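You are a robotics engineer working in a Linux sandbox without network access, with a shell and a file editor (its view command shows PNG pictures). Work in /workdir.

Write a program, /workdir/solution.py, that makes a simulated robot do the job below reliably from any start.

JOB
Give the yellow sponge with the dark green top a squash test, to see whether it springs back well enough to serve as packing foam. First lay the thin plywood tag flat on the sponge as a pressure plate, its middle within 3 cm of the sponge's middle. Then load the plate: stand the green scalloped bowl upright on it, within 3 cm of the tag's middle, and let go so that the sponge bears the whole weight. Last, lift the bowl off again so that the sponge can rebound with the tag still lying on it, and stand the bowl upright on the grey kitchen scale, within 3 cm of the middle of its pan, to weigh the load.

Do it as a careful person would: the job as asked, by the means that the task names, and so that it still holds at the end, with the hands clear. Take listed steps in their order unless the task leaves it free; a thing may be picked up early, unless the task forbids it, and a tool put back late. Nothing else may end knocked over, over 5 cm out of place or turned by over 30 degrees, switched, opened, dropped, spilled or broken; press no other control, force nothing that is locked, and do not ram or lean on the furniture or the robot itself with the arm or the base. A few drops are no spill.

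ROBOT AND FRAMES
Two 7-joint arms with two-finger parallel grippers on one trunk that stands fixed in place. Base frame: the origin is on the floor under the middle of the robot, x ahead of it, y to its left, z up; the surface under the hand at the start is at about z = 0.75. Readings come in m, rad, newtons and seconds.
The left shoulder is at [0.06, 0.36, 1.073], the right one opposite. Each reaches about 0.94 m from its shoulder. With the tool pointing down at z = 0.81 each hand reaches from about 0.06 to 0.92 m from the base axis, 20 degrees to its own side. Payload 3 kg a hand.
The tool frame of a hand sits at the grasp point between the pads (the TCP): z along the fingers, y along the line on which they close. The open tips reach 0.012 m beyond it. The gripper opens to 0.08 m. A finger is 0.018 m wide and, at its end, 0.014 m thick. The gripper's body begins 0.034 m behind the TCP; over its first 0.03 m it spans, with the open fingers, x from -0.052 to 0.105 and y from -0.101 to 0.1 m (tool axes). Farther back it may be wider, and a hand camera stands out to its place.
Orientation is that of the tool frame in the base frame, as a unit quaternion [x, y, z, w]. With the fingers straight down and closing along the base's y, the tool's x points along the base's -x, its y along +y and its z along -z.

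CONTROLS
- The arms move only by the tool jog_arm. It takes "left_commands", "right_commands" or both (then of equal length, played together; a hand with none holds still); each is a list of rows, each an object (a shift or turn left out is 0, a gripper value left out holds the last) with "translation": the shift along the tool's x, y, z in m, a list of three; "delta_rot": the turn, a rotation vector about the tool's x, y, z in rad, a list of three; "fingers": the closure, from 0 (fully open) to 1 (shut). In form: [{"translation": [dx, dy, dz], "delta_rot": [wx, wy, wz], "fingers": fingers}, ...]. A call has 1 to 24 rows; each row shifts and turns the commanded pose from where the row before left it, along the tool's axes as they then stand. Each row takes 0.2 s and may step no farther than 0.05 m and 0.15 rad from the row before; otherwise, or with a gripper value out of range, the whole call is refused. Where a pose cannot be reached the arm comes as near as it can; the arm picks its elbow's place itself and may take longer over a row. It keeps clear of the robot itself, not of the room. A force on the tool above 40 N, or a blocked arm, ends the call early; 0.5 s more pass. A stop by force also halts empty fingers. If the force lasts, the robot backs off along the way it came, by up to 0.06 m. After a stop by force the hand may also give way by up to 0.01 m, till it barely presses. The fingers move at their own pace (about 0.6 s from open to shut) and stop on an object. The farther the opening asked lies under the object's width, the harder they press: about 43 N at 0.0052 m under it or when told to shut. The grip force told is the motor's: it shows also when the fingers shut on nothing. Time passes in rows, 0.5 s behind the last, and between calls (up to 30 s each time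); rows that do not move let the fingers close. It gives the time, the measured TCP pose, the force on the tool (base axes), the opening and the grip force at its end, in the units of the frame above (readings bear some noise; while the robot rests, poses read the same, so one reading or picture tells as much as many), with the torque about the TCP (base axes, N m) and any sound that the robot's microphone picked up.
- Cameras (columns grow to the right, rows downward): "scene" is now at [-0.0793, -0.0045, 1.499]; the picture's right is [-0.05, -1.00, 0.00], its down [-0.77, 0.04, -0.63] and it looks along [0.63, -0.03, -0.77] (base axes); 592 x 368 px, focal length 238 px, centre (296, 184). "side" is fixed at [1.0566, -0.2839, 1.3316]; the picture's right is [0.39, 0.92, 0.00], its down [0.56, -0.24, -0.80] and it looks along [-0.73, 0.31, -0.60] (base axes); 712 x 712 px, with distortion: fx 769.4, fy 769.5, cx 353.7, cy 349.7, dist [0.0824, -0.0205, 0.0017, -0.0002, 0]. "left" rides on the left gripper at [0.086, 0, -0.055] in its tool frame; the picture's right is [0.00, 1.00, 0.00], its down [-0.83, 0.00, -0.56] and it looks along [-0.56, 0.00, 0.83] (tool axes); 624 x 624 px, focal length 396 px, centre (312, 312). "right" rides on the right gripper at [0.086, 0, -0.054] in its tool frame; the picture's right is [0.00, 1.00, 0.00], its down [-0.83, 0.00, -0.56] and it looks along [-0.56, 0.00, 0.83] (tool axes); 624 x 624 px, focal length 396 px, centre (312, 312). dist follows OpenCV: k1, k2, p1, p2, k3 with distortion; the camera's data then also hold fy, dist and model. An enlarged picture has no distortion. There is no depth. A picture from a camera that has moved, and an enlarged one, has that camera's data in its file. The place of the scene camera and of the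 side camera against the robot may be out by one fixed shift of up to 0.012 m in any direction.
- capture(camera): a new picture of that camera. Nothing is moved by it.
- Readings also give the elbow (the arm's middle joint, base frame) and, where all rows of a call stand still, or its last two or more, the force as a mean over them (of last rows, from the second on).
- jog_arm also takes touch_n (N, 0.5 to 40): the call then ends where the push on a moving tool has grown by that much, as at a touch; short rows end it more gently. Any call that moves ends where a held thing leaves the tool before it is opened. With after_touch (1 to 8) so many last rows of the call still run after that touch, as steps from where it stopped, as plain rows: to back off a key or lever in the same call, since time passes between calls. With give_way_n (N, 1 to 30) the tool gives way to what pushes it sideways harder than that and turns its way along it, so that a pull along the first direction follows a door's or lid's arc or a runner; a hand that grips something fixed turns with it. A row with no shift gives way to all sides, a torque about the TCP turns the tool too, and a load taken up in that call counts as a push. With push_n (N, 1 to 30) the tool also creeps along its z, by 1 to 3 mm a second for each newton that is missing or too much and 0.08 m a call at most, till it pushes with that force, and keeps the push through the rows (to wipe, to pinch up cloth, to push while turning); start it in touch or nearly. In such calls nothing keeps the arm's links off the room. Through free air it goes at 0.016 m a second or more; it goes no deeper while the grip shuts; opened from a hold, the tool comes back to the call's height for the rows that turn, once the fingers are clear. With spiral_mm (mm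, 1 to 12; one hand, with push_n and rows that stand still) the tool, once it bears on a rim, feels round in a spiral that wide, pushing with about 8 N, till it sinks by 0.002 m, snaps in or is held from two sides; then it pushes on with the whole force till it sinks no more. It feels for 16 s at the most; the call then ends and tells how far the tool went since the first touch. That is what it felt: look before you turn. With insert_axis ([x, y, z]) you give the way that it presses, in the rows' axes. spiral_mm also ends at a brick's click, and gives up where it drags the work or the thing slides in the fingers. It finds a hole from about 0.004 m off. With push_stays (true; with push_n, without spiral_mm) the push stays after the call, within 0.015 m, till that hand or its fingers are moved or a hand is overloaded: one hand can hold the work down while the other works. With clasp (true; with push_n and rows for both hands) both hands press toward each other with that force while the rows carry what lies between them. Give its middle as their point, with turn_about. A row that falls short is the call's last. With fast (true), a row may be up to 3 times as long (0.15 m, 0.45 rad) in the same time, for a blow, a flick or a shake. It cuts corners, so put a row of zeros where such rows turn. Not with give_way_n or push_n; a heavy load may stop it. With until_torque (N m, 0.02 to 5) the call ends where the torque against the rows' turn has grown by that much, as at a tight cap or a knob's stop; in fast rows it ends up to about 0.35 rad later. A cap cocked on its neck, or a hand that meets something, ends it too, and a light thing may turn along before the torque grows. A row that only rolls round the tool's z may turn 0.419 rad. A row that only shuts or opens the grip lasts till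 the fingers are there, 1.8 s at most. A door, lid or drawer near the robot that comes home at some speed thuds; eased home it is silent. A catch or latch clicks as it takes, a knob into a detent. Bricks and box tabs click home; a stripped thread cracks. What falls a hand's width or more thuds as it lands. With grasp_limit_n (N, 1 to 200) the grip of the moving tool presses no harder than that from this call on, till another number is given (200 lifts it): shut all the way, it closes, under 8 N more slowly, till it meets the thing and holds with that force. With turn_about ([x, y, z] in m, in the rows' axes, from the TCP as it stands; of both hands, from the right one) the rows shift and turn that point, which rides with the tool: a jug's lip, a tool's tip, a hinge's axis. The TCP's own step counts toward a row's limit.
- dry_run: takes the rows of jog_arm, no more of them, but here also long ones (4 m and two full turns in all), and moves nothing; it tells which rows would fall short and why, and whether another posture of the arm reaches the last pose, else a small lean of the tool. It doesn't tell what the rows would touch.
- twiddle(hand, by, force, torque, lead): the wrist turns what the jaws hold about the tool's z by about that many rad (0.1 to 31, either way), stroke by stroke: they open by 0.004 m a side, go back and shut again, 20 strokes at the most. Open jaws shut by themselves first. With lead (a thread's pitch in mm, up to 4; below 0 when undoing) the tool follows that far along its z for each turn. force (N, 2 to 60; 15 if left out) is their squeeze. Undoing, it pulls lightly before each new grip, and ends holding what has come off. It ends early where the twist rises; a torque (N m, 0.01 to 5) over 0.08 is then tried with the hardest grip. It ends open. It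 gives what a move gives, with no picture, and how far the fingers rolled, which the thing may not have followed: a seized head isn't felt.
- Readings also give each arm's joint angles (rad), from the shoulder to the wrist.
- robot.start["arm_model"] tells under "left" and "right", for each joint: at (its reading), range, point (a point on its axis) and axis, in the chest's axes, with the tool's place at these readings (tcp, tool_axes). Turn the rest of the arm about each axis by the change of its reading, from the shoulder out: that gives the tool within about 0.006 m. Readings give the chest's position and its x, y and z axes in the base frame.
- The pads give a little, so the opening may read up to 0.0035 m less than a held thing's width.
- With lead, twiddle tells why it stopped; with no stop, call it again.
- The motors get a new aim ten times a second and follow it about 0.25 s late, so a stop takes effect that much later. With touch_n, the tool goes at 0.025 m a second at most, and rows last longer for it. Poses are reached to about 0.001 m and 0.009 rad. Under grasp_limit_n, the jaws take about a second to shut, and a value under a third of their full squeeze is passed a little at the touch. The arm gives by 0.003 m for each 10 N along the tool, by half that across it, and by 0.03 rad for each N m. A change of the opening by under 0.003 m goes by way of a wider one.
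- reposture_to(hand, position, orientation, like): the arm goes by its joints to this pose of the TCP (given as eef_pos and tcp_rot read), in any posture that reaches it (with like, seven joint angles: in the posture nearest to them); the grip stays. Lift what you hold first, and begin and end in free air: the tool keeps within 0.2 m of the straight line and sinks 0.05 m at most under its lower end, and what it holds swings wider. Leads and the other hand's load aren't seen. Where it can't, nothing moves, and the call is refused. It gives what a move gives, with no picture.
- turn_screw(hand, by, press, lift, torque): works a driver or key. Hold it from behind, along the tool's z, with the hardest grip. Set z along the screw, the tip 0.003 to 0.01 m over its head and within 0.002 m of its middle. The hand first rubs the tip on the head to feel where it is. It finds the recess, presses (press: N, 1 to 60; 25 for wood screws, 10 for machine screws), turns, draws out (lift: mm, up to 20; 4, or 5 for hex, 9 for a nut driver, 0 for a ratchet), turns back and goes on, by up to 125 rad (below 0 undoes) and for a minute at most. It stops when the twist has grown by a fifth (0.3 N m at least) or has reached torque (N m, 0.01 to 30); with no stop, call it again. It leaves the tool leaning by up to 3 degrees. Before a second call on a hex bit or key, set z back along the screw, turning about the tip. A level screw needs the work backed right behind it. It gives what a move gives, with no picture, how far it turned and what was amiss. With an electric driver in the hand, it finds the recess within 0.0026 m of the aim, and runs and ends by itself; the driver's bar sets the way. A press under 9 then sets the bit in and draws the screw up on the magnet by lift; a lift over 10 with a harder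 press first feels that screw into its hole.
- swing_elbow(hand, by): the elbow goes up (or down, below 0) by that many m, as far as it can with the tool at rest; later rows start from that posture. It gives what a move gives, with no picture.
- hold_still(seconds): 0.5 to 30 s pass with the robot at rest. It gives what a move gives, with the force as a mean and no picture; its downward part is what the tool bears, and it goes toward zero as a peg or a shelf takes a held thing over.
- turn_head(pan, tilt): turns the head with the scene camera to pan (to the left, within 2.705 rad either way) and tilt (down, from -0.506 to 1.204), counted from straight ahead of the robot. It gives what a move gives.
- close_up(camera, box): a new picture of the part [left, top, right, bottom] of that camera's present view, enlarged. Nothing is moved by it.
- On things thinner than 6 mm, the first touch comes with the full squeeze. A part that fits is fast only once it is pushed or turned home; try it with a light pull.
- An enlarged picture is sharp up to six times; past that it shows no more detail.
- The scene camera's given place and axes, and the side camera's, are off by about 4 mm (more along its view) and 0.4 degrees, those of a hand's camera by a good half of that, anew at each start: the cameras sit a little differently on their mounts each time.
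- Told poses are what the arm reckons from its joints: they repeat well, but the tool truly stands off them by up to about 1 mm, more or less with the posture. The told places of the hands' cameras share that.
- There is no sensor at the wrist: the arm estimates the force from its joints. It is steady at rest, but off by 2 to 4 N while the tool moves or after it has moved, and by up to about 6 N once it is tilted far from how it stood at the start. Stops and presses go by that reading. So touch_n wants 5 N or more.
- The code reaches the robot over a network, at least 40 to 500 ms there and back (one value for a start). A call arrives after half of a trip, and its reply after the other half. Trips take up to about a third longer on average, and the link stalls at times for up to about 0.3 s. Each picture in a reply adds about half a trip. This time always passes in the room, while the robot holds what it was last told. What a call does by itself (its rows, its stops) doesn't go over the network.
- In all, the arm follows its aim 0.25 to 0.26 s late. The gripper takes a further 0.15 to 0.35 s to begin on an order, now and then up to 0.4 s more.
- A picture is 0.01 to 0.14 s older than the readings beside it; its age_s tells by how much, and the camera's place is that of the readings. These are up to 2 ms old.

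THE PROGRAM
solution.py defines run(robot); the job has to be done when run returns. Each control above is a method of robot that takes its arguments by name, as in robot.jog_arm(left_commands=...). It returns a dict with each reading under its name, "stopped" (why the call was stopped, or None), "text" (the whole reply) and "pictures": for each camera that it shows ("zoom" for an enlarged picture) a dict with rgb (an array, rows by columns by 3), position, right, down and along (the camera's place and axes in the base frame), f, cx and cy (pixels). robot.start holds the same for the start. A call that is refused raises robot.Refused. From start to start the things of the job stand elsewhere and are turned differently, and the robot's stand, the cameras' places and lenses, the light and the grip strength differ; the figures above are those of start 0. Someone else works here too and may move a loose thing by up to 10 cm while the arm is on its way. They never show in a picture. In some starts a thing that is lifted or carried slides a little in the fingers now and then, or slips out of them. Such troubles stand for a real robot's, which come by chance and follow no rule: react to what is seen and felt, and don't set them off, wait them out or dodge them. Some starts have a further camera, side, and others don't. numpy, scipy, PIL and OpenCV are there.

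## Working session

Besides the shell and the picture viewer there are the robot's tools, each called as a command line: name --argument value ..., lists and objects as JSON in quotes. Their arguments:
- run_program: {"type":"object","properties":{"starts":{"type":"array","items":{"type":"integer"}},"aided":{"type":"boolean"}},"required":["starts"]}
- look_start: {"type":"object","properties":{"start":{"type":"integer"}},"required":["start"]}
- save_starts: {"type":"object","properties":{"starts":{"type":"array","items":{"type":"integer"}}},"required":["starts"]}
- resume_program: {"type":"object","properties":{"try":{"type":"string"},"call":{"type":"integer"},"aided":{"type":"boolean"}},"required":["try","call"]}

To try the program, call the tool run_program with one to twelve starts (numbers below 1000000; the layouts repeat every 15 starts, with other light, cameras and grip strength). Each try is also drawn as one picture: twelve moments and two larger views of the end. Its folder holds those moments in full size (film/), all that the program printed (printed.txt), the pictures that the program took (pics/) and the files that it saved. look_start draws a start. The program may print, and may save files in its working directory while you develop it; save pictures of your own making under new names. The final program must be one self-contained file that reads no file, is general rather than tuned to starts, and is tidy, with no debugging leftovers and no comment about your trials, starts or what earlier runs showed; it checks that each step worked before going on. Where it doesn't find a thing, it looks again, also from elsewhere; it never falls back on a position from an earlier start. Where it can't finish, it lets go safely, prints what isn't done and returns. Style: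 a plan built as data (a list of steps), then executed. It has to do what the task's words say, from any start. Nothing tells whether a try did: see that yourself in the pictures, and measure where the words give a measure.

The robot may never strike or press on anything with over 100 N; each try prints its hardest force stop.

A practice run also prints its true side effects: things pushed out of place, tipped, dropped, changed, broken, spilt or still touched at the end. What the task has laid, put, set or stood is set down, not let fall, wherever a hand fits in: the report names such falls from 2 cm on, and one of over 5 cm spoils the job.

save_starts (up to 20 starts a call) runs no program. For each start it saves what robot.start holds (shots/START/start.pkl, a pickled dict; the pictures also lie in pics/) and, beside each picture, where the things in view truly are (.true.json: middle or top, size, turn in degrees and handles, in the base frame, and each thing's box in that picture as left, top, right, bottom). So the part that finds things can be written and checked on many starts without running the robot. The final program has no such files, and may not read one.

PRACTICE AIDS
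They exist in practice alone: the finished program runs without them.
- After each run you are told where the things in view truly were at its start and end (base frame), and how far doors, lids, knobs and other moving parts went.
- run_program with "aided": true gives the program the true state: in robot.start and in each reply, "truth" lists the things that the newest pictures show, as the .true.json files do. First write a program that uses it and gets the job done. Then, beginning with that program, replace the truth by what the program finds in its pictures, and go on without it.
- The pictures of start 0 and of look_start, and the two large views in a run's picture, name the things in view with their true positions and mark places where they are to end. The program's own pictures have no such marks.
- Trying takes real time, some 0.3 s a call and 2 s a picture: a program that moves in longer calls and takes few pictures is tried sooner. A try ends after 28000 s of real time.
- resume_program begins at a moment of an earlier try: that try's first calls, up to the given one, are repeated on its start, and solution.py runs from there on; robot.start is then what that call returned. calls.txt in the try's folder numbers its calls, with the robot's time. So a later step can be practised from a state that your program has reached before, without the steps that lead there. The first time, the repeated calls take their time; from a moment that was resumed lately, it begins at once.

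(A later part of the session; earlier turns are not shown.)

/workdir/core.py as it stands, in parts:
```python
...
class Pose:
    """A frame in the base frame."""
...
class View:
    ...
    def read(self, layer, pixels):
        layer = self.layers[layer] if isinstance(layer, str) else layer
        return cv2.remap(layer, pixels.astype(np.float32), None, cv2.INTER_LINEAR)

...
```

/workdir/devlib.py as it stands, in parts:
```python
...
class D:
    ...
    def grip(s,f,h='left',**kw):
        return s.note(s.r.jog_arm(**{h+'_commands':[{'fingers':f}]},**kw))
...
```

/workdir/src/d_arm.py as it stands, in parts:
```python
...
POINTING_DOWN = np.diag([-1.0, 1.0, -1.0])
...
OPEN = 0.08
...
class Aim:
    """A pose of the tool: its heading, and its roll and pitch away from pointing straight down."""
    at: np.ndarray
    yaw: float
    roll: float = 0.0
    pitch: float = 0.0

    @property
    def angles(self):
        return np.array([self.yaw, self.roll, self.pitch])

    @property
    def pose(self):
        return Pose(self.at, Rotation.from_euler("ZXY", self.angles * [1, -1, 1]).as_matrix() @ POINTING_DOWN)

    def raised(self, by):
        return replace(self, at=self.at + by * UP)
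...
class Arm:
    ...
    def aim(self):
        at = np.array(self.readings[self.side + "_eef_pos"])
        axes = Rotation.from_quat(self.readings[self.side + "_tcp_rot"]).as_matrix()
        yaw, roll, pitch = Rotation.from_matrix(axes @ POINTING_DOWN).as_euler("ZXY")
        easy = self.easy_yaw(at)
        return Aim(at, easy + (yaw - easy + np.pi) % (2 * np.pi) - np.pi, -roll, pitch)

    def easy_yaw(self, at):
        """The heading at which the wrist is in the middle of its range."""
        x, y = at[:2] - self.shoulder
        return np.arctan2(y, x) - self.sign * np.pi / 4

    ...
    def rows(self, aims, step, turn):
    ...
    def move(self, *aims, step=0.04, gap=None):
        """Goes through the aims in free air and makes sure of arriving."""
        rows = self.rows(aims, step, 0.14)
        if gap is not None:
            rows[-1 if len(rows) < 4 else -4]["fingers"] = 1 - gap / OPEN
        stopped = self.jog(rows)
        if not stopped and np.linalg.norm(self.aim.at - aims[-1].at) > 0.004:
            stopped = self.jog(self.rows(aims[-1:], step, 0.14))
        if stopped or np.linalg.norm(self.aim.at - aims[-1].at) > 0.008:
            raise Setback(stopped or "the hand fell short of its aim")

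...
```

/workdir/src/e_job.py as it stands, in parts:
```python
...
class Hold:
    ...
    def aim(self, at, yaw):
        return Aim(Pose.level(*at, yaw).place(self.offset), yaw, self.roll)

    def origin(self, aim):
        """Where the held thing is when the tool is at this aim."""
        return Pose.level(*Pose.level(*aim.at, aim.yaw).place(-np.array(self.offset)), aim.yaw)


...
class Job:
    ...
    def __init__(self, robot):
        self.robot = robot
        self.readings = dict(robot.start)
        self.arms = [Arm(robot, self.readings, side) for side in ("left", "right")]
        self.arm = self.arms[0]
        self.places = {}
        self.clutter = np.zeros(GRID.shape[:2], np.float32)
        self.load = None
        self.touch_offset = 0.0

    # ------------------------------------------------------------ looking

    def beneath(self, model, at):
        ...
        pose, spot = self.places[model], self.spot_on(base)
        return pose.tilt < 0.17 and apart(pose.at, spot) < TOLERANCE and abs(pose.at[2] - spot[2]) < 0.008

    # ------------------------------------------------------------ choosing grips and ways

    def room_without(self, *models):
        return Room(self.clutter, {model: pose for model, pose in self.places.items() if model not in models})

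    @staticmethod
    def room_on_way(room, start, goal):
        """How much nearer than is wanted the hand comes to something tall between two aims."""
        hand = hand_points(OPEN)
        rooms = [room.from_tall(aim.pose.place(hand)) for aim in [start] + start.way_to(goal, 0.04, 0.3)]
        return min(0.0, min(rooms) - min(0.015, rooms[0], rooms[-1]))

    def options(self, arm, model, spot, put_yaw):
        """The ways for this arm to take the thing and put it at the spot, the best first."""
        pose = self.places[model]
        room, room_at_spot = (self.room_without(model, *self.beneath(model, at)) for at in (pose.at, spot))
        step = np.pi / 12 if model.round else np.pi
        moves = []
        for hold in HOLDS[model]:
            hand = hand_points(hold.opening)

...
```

run_program --starts '[1,5]' --aided true

```text
start 1: the program ran to its end; ended at 112 s after 79 calls; force stops 0; side effects: none; picture: runs/010_start1/film.png
truly, at the start (base frame, m): plywood gift tag middle [0.525, 0.193, 0.751], turned 90.0 degrees; sponge middle [0.425, 0.135, 0.766]; green scalloped bowl middle [0.639, 0.225, 0.775], turned -177.0 degrees; kitchen scale pan top [0.568, -0.1, 0.768], turned -90.0 degrees; pink bead strand middle [0.523, 0.382, 0.759]; kitchen scale middle [0.55, -0.1, 0.759], turned -90.0 degrees; green bead strand middle [0.696, -0.132, 0.758]; green bead strand middle [0.707, -0.149, 0.756]; peach bead strand middle [0.706, -0.052, 0.759]; peach bead strand middle [0.708, -0.041, 0.757]; measuring jug middle [0.6, -0.34, 0.822], turned -70.0 degrees; peach bead strand middle [0.713, -0.035, 0.757]; ash gem box middle [0.611, 0.46, 0.769], turned 91.0 degrees; peach bead strand middle [0.722, -0.03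, 0.757]; jewellery box lid middle [0.355, 0.46, 0.806], turned to -0.0 degrees (shut 0.0, open 100.0); kitchen scale tare button middle [0.464, -0.155, 0.769], slid to -0.0 (shut 0.0, open 0.002)
truly, at the end (base frame, m): plywood gift tag middle [0.428, 0.137, 0.784], turned 95.0 degrees; sponge middle [0.425, 0.135, 0.766]; green scalloped bowl middle [0.567, -0.094, 0.793], turned -168.0 degrees; kitchen scale pan top [0.568, -0.1, 0.768], turned -90.0 degrees; toggles drawer middle [0.339, -0.399, 0.884], slid to 0.0 (shut 0.0, open 0.11); steel hoops drawer middle [0.339, -0.506, 0.884], slid to 0.0 (shut 0.0, open 0.11); glue remover spray trigger middle [0.294, -0.28, 0.93], turned to -0.0 degrees (shut 0.0, open 20.0); star charms drawer middle [0.339, -0.614, 0.884], slid to 0.0 (shut 0.0, open 0.11); wood beads drawer middle [0.339, -0.399, 0.828], slid to 0.0 (shut 0.0, open 0.11); brass wire drawer middle [0.339, -0.506, 0.828], slid to 0.0 (shut 0.0, open 0.11); jewellery box lid middle [0.355, 0.46, 0.806], turned to -0.0 degrees (shut 0.0, open 100.0); findings chest middle [0.335, -0.56, 0.837], turned 90.0 degrees; measuring jug middle [0.6, -0.34, 0.822], turned -70.0 degrees; waxed cord drawer middle [0.339, -0.614, 0.828], slid to 0.0 (shut 0.0, open 0.11); glue remover spray middle [0.32, -0.265, 0.862], turned 30.0 degrees; repairs drawer middle [0.339, -0.399, 0.772], slid to 0.0 (shut 0.0, open 0.11)
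truly, parts that move: jewellery box lid turns from 0 (shut) to 100 (open) degrees: -0 at the start, -0 to -0 on the way, -0 at the end; kitchen scale tare button slides from 0 (shut) to 2 (open) mm: -0 at the start, -0 to -0 on the way, -0 at the end; tweezer arm turns from 0 (shut) to 8 (open) degrees: -0 at the start, -0 to -0 on the way, -0 at the end; glue remover spray trigger turns from 0 (shut) to 20 (open) degrees: -0 at the start, -0 to -0 on the way, -0 at the end; repairs drawer slides from 0 (shut) to 110 (open) mm: 0 at the start, 0 to 0 on the way, 0 at the end; toggles drawer slides from 0 (shut) to 110 (open) mm: 0 at the start, 0 to 0 on the way, 0 at the end; steel hoops drawer slides from 0 (shut) to 110 (open) mm: 0 at the start, 0 to 0 on the way, 0 at the end; star charms drawer slides from 0 (shut) to 110 (open) mm: 0 at the start, 0 to 0 on the way, 0 at the end
t=28 setback: the tag had to be slid to where the fingers get round it

start 5: the program ran to its end; ended at 111 s after 83 calls; force stops 0; side effects: none; picture: runs/010_start5/film.png
truly, at the start (base frame, m): plywood gift tag middle [0.632, 0.14, 0.751], turned 90.0 degrees; sponge middle [0.46, 0.126, 0.766]; green scalloped bowl middle [0.624, 0.273, 0.775], turned -96.0 degrees; kitchen scale pan top [0.618, -0.1, 0.768], turned -90.0 degrees; kitchen scale middle [0.6, -0.1, 0.759], turned -90.0 degrees; kitchen scale tare button middle [0.514, -0.155, 0.769], slid to -0.0 (shut 0.0, open 0.002); pink bead strand middle [0.573, 0.382, 0.759]; measuring jug middle [0.65, -0.34, 0.822], turned -70.0 degrees; green bead strand middle [0.746, -0.133, 0.758]; beaded wire bangle middle [0.43, 0.29, 0.753], turned 90.0 degrees; green bead strand middle [0.757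, -0.149, 0.756]; peach bead strand middle [0.756, -0.052, 0.759]; jewellery box lid middle [0.405, 0.46, 0.806], turned to -0.0 degrees (shut 0.0, open 100.0); peach bead strand middle [0.758, -0.042, 0.757]; peach bead strand middle [0.763, -0.035, 0.757]; glue remover spray trigger middle [0.343, -0.28, 0.93], turned to -0.0 degrees (shut 0.0, open 20.0)
truly, at the end (base frame, m): plywood gift tag middle [0.462, 0.125, 0.784], turned 64.0 degrees; sponge middle [0.46, 0.126, 0.766]; green scalloped bowl middle [0.619, -0.097, 0.793], turned -90.0 degrees; kitchen scale pan top [0.618, -0.1, 0.768], turned -90.0 degrees; toggles drawer middle [0.389, -0.399, 0.884], slid to 0.0 (shut 0.0, open 0.11); steel hoops drawer middle [0.389, -0.506, 0.884], slid to 0.0 (shut 0.0, open 0.11); glue remover spray trigger middle [0.343, -0.28, 0.93], turned to -0.0 degrees (shut 0.0, open 20.0); star charms drawer middle [0.389, -0.614, 0.884], slid to 0.0 (shut 0.0, open 0.11); findings chest middle [0.385, -0.56, 0.837], turned 90.0 degrees; jewellery box lid middle [0.405, 0.46, 0.806], turned to -0.0 degrees (shut 0.0, open 100.0); glue remover spray middle [0.37, -0.265, 0.862], turned 30.0 degrees; repairs drawer middle [0.389, -0.399, 0.772], slid to 0.0 (shut 0.0, open 0.11); walnut jewellery box middle [0.405, 0.46, 0.775], turned 90.0 degrees; measuring jug middle [0.65, -0.34, 0.822], turned -70.0 degrees; pink bead strand middle [0.573, 0.382, 0.759]; blue bead strand middle [0.581, 0.527, 0.76]
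truly, parts that move: kitchen scale tare button slides from 0 (shut) to 2 (open) mm: -0 at the start, -0 to -0 on the way, -0 at the end; jewellery box lid turns from 0 (shut) to 100 (open) degrees: -0 at the start, -0 to -0 on the way, -0 at the end; glue remover spray trigger turns from 0 (shut) to 20 (open) degrees: -0 at the start, -0 to -0 on the way, -0 at the end; repairs drawer slides from 0 (shut) to 110 (open) mm: 0 at the start, 0 to 0 on the way, 0 at the end; toggles drawer slides from 0 (shut) to 110 (open) mm: 0 at the start, 0 to 0 on the way, 0 at the end; steel hoops drawer slides from 0 (shut) to 110 (open) mm: 0 at the start, 0 to 0 on the way, 0 at the end; star charms drawer slides from 0 (shut) to 110 (open) mm: 0 at the start, 0 to 0 on the way, 0 at the end
t=25 setback: the tag had to be slid to where the fingers get round it
t=54 setback: the bowl has moved
```

```bash
cd /workdir && for s in 1 5; do cut -c1-200 runs/010_start$s/log.txt | sed 's/transfer\///' | grep -v "see s" | sed -n 5,32p | cut -d'|' -f1,2; echo; done
```

```text
  5 t=   6.1 cpu=0.02 close_u survey/search/overview r[0.4592, -0.4403, 1.1309] yaw=0 gap=0.0800 Fz=0.7 | tag [0.525, 0.193, 0.751] 90.0 0 
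      see tag True [0.5342, 0.1868, 0.75] yaw 89 tilt 0 err 11.1
      see bowl True [0.6512, 0.2186, 0.75] yaw 3 tilt 0 err 13.8
## done: find the four things
  6 t=   6.1 cpu=0.67 dry_run approach/choose/reaches l[0.4598, 0.4397, 1.1298] yaw=-0 gap=0.0800 Fz=-1.7
      choose (0.024, 0, 0.0126) 0.072 take -91 put -86 room -0.024
  7 t=  11.9 cpu=0.00 jog_arm approach/travel/move l[0.5335, 0.1626, 0.8928] yaw=-91 gap=0.0720 Fz=-1.6 | tag [0.525, 0.193, 0.751] 90.0 0 
  8 t=  11.9 cpu=0.00 capture approach/look l[0.5335, 0.1626, 0.8928] yaw=-91 gap=0.0720 Fz=-1.6 | tag [0.525, 0.193, 0.751] 90.0 0 
      see tag True [0.5265, 0.2, 0.75] yaw 90 tilt 0 err 7.2
  9 t=  11.9 cpu=0.12 dry_run approach/choose/reaches l[0.5335, 0.1626, 0.8928] yaw=-91 gap=0.0720 Fz=-1.6
      choose (0, 0, 0.0126) 0.072 take -90 put -86 room -0.029
 10 t=  13.5 cpu=0.00 jog_arm approach/travel/move l[0.527, 0.2, 0.8924] yaw=-90 gap=0.0720 Fz=-3.2 | tag [0.525, 0.193, 0.751] 90.0 0 
 11 t=  13.5 cpu=0.00 capture approach/look l[0.527, 0.2, 0.8924] yaw=-90 gap=0.0720 Fz=-3.2 | tag [0.525, 0.193, 0.751] 90.0 0 
      see tag True [0.5262, 0.1984, 0.75] yaw 90 tilt 0 err 5.5
      see bowl True [0.6446, 0.2208, 0.75] yaw 6 tilt 0 err 7.0
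 12 t=  13.5 cpu=0.12 dry_run approach/choose/reaches l[0.527, 0.2, 0.8924] yaw=-90 gap=0.0720 Fz=-3.2
      choose (0.024, 0, 0.0126) 0.072 take -90 put -86 room -0.029
 13 t=  17.7 cpu=0.17 jog_arm approach/slide_tag_out/travel/move l[0.5265, 0.1985, 0.8949] yaw=0 gap=0.0000 Fz=-2.5 | tag [0.525, 0.193, 0.751] 90.0 0 
 14 t=  19.2 cpu=0.00 jog_arm approach/slide_tag_out/move l[0.5258, 0.1988, 0.8047] yaw=-0 gap=0.0000 Fz=-0.8 | tag [0.525, 0.193, 0.751] 90.0 0 
 15 t=  19.2 cpu=0.00 capture approach/slide_tag_out/look l[0.5258, 0.1988, 0.8047] yaw=-0 gap=0.0000 Fz=-0.8 | tag [0.525, 0.193, 0.751] 90.0 0 
      see tag True [0.5225, 0.1944, 0.75] yaw 90 tilt 0 err 2.9
 16 t=  20.5 cpu=0.06 jog_arm approach/slide_tag_out/move l[0.5257, 0.1978, 0.7851] yaw=-0 gap=0.0000 Fz=-1.6 | tag [0.525, 0.193, 0.751] 90.0 0 
 17 t=  23.7 cpu=0.00 jog_arm approach/slide_tag_out/feel l[0.526, 0.1979, 0.7652] yaw=-0 gap=0.0000 Fz=0.3 | tag [0.525, 0.193, 0.751] 90.0 0 
 18 t=  28.4 cpu=0.00 jog_arm approach/slide_tag_out l[0.5272, 0.1185, 0.7652] yaw=-0 gap=0.0000 Fz=3.0 | tag [0.527, 0.115, 0.751] 90.0 0 
## setback: the tag had to be slid to where the fingers get round it
 19 t=  30.6 cpu=0.00 jog_arm recover/draw_back/move l[0.5257, 0.1186, 0.9117] yaw=-0 gap=0.0000 Fz=-3.4 | tag [0.527, 0.115, 0.751] 90.0 0 
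 20 t=  30.6 cpu=0.09 dry_run approach/choose/reaches l[0.5257, 0.1186, 0.9117] yaw=-0 gap=0.0000 Fz=-3.4
      choose (0, 0, 0.0126) 0.06 take -90 put -86 room 0.013

  5 t=   6.1 cpu=0.02 close_u survey/search/overview r[0.4601, -0.4402, 1.1303] yaw=-0 gap=0.0800 Fz=-0.4 | tag [0.632, 0.14, 0.751] 90.0 0 
      see tag True [0.6374, 0.1309, 0.75] yaw 90 tilt 0 err 10.6
      see bowl True [0.63, 0.2643, 0.75] yaw 1 tilt 0 err 10.6
## done: find the four things
  6 t=   6.1 cpu=0.70 dry_run approach/choose/reaches l[0.4599, 0.4403, 1.1301] yaw=-0 gap=0.0800 Fz=1.3
      choose (0, 0, 0.0126) 0.072 take -90 put -115 room -0.028
  7 t=  11.5 cpu=0.00 jog_arm approach/travel/move l[0.6382, 0.1312, 0.8926] yaw=-89 gap=0.0722 Fz=1.6 | tag [0.632, 0.14, 0.751] 90.0 0 
  8 t=  11.5 cpu=0.00 capture approach/look l[0.6382, 0.1312, 0.8926] yaw=-89 gap=0.0722 Fz=1.6 | tag [0.632, 0.14, 0.751] 90.0 0 
      see tag True [0.6345, 0.1406, 0.75] yaw 90 tilt 0 err 2.6
  9 t=  11.5 cpu=0.12 dry_run approach/choose/reaches l[0.6382, 0.1312, 0.8926] yaw=-89 gap=0.0722 Fz=1.6
      choose (0.012, 0, 0.0126) 0.072 take -90 put -115 room -0.024
 10 t=  14.6 cpu=0.20 jog_arm approach/slide_tag_out/travel/move l[0.6339, 0.1408, 0.8945] yaw=-30 gap=0.0000 Fz=0.6 | tag [0.632, 0.14, 0.751] 90.0 0 
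 11 t=  15.9 cpu=0.00 jog_arm approach/slide_tag_out/move l[0.635, 0.1408, 0.8061] yaw=-30 gap=0.0000 Fz=2.3 | tag [0.632, 0.14, 0.751] 90.0 0 
 12 t=  15.9 cpu=0.00 capture approach/slide_tag_out/look l[0.635, 0.1408, 0.8061] yaw=-30 gap=0.0000 Fz=2.3 | tag [0.632, 0.14, 0.751] 90.0 0 
      see tag True [0.632, 0.1429, 0.75] yaw 89 tilt 0 err 2.9
 13 t=  17.0 cpu=0.05 jog_arm approach/slide_tag_out/move l[0.6346, 0.1403, 0.7845] yaw=-30 gap=0.0000 Fz=1.8 | tag [0.632, 0.14, 0.751] 90.0 0 
 14 t=  20.2 cpu=0.00 jog_arm approach/slide_tag_out/feel l[0.6345, 0.1403, 0.7654] yaw=-30 gap=0.0000 Fz=1.6 | tag [0.632, 0.14, 0.751] 90.0 0 
 15 t=  24.8 cpu=0.00 jog_arm approach/slide_tag_out l[0.5945, 0.0712, 0.7652] yaw=-30 gap=0.0000 Fz=6.1 | tag [0.599, 0.078, 0.751] 90.0 0 
## setback: the tag had to be slid to where the fingers get round it
 16 t=  26.9 cpu=0.00 jog_arm recover/draw_back/move l[0.5936, 0.0711, 0.9128] yaw=-30 gap=0.0000 Fz=0.8 | tag [0.599, 0.078, 0.751] 90.0 0 
 17 t=  26.9 cpu=0.06 dry_run approach/choose/reaches l[0.5936, 0.0711, 0.9128] yaw=-30 gap=0.0000 Fz=0.8
      choose (0, 0, 0.0126) 0.072 take -90 put -115 room 0.013
 18 t=  29.5 cpu=0.02 jog_arm approach/travel/move l[0.5946, 0.0708, 0.8925] yaw=-90 gap=0.0722 Fz=0.8 | tag [0.599, 0.078, 0.751] 90.0 0 
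 19 t=  29.5 cpu=0.00 capture approach/look l[0.5946, 0.0708, 0.8925] yaw=-90 gap=0.0722 Fz=0.8 | tag [0.599, 0.078, 0.751] 90.0 0 
      see tag True [0.601, 0.0787, 0.75] yaw 90 tilt 0 err 2.1
 20 t=  29.5 cpu=0.11 dry_run approach/choose/reaches l[0.5946, 0.0708, 0.8925] yaw=-90 gap=0.0722 Fz=0.8
      choose (-0.012, 0, 0.0126) 0.072 take -90 put -115 room 0.009
 21 t=  31.3 cpu=0.00 jog_arm approach/move l[0.6009, 0.0916, 0.8133] yaw=-90 gap=0.0722 Fz=1.2 | tag [0.599, 0.078, 0.751] 90.0 0 
```

```bash
cd /workdir && python3 - <<'E'
s=open('src/d_arm.py').read()
s=s.replace('''    @property
    def angles(self):''','''    @staticmethod
    def of(pose, near):
        """The aim for this pose of the tool, with its heading within half a turn of `near`."""
        yaw, roll, pitch = Rotation.from_matrix(pose.axes @ POINTING_DOWN).as_euler("ZXY")
        return Aim(pose.at, near + (yaw - near + np.pi) % (2 * np.pi) - np.pi, -roll, pitch)

    @property
    def angles(self):''')
s=s.replace('''        yaw, roll, pitch = Rotation.from_matrix(axes @ POINTING_DOWN).as_euler("ZXY")
        easy = self.easy_yaw(at)
        return Aim(at, easy + (yaw - easy + np.pi) % (2 * np.pi) - np.pi, -roll, pitch)
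''','''        return Aim.of(Pose(at, axes), self.easy_yaw(at))
''')
s=s.replace('''            rows[-1 if len(rows) < 4 else -4]["fingers"] = 1 - gap / OPEN
''','''            rows[0]["fingers"] = 1 - gap / OPEN
''')
open('src/d_arm.py','w').write(s)

s=open('src/e_job.py').read()
s=s.replace('''    def origin(self, aim):''','''    def grip(self, pose, yaw):
        """Like `aim`, for a thing that may lean."""
        lean = Rotation.align_vectors([pose.axes[:, 2]], [UP])[0].as_matrix()
        tool = self.aim(pose.at, yaw).pose
        return Aim.of(Pose(pose.at + lean @ (tool.at - pose.at), lean @ tool.axes), yaw)

    def origin(self, aim):''')
s=s.replace('''        self.touch_offset = 0.0

''','''        self.touch_offset = 0.0
        self.misses = 0

''',1)
open('src/e_job.py','w').write(s)
E
grep -n "hold.aim\|\.aim(" src/e_job.py
```

```text
30:        tool = self.aim(pose.at, yaw).pose
172:                aim = hold.aim(at, yaw)
187:            room, entry[1].hold.aim(pose.at, entry[1].take_yaw), entry[1].hold.aim(spot, entry[1].put_yaw)))
194:                take, put = move.hold.aim(self.places[model].at, move.take_yaw), move.hold.aim(spot, move.put_yaw)
218:            self.travel(move.hold.aim(self.places[model].at, move.take_yaw).backed(HOVER), move.hold.opening)
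223:            grip, here = move.hold.aim(self.places[model].at, move.take_yaw), self.arm.aim
249:            for_grip = max(room.around(hold.aim(way[-1].at, yaw).pose.place(opened))
281:        grip = hold.aim(pose.at, move.take_yaw)
374:            self.carry_to(move.hold.aim(spot, yaw).raised(height))
383:        self.put(move.hold.aim(self.spot_on(base), yaw))
402:        self.travel(move.hold.aim(spot, move.take_yaw).backed(HOVER), OPEN)
```

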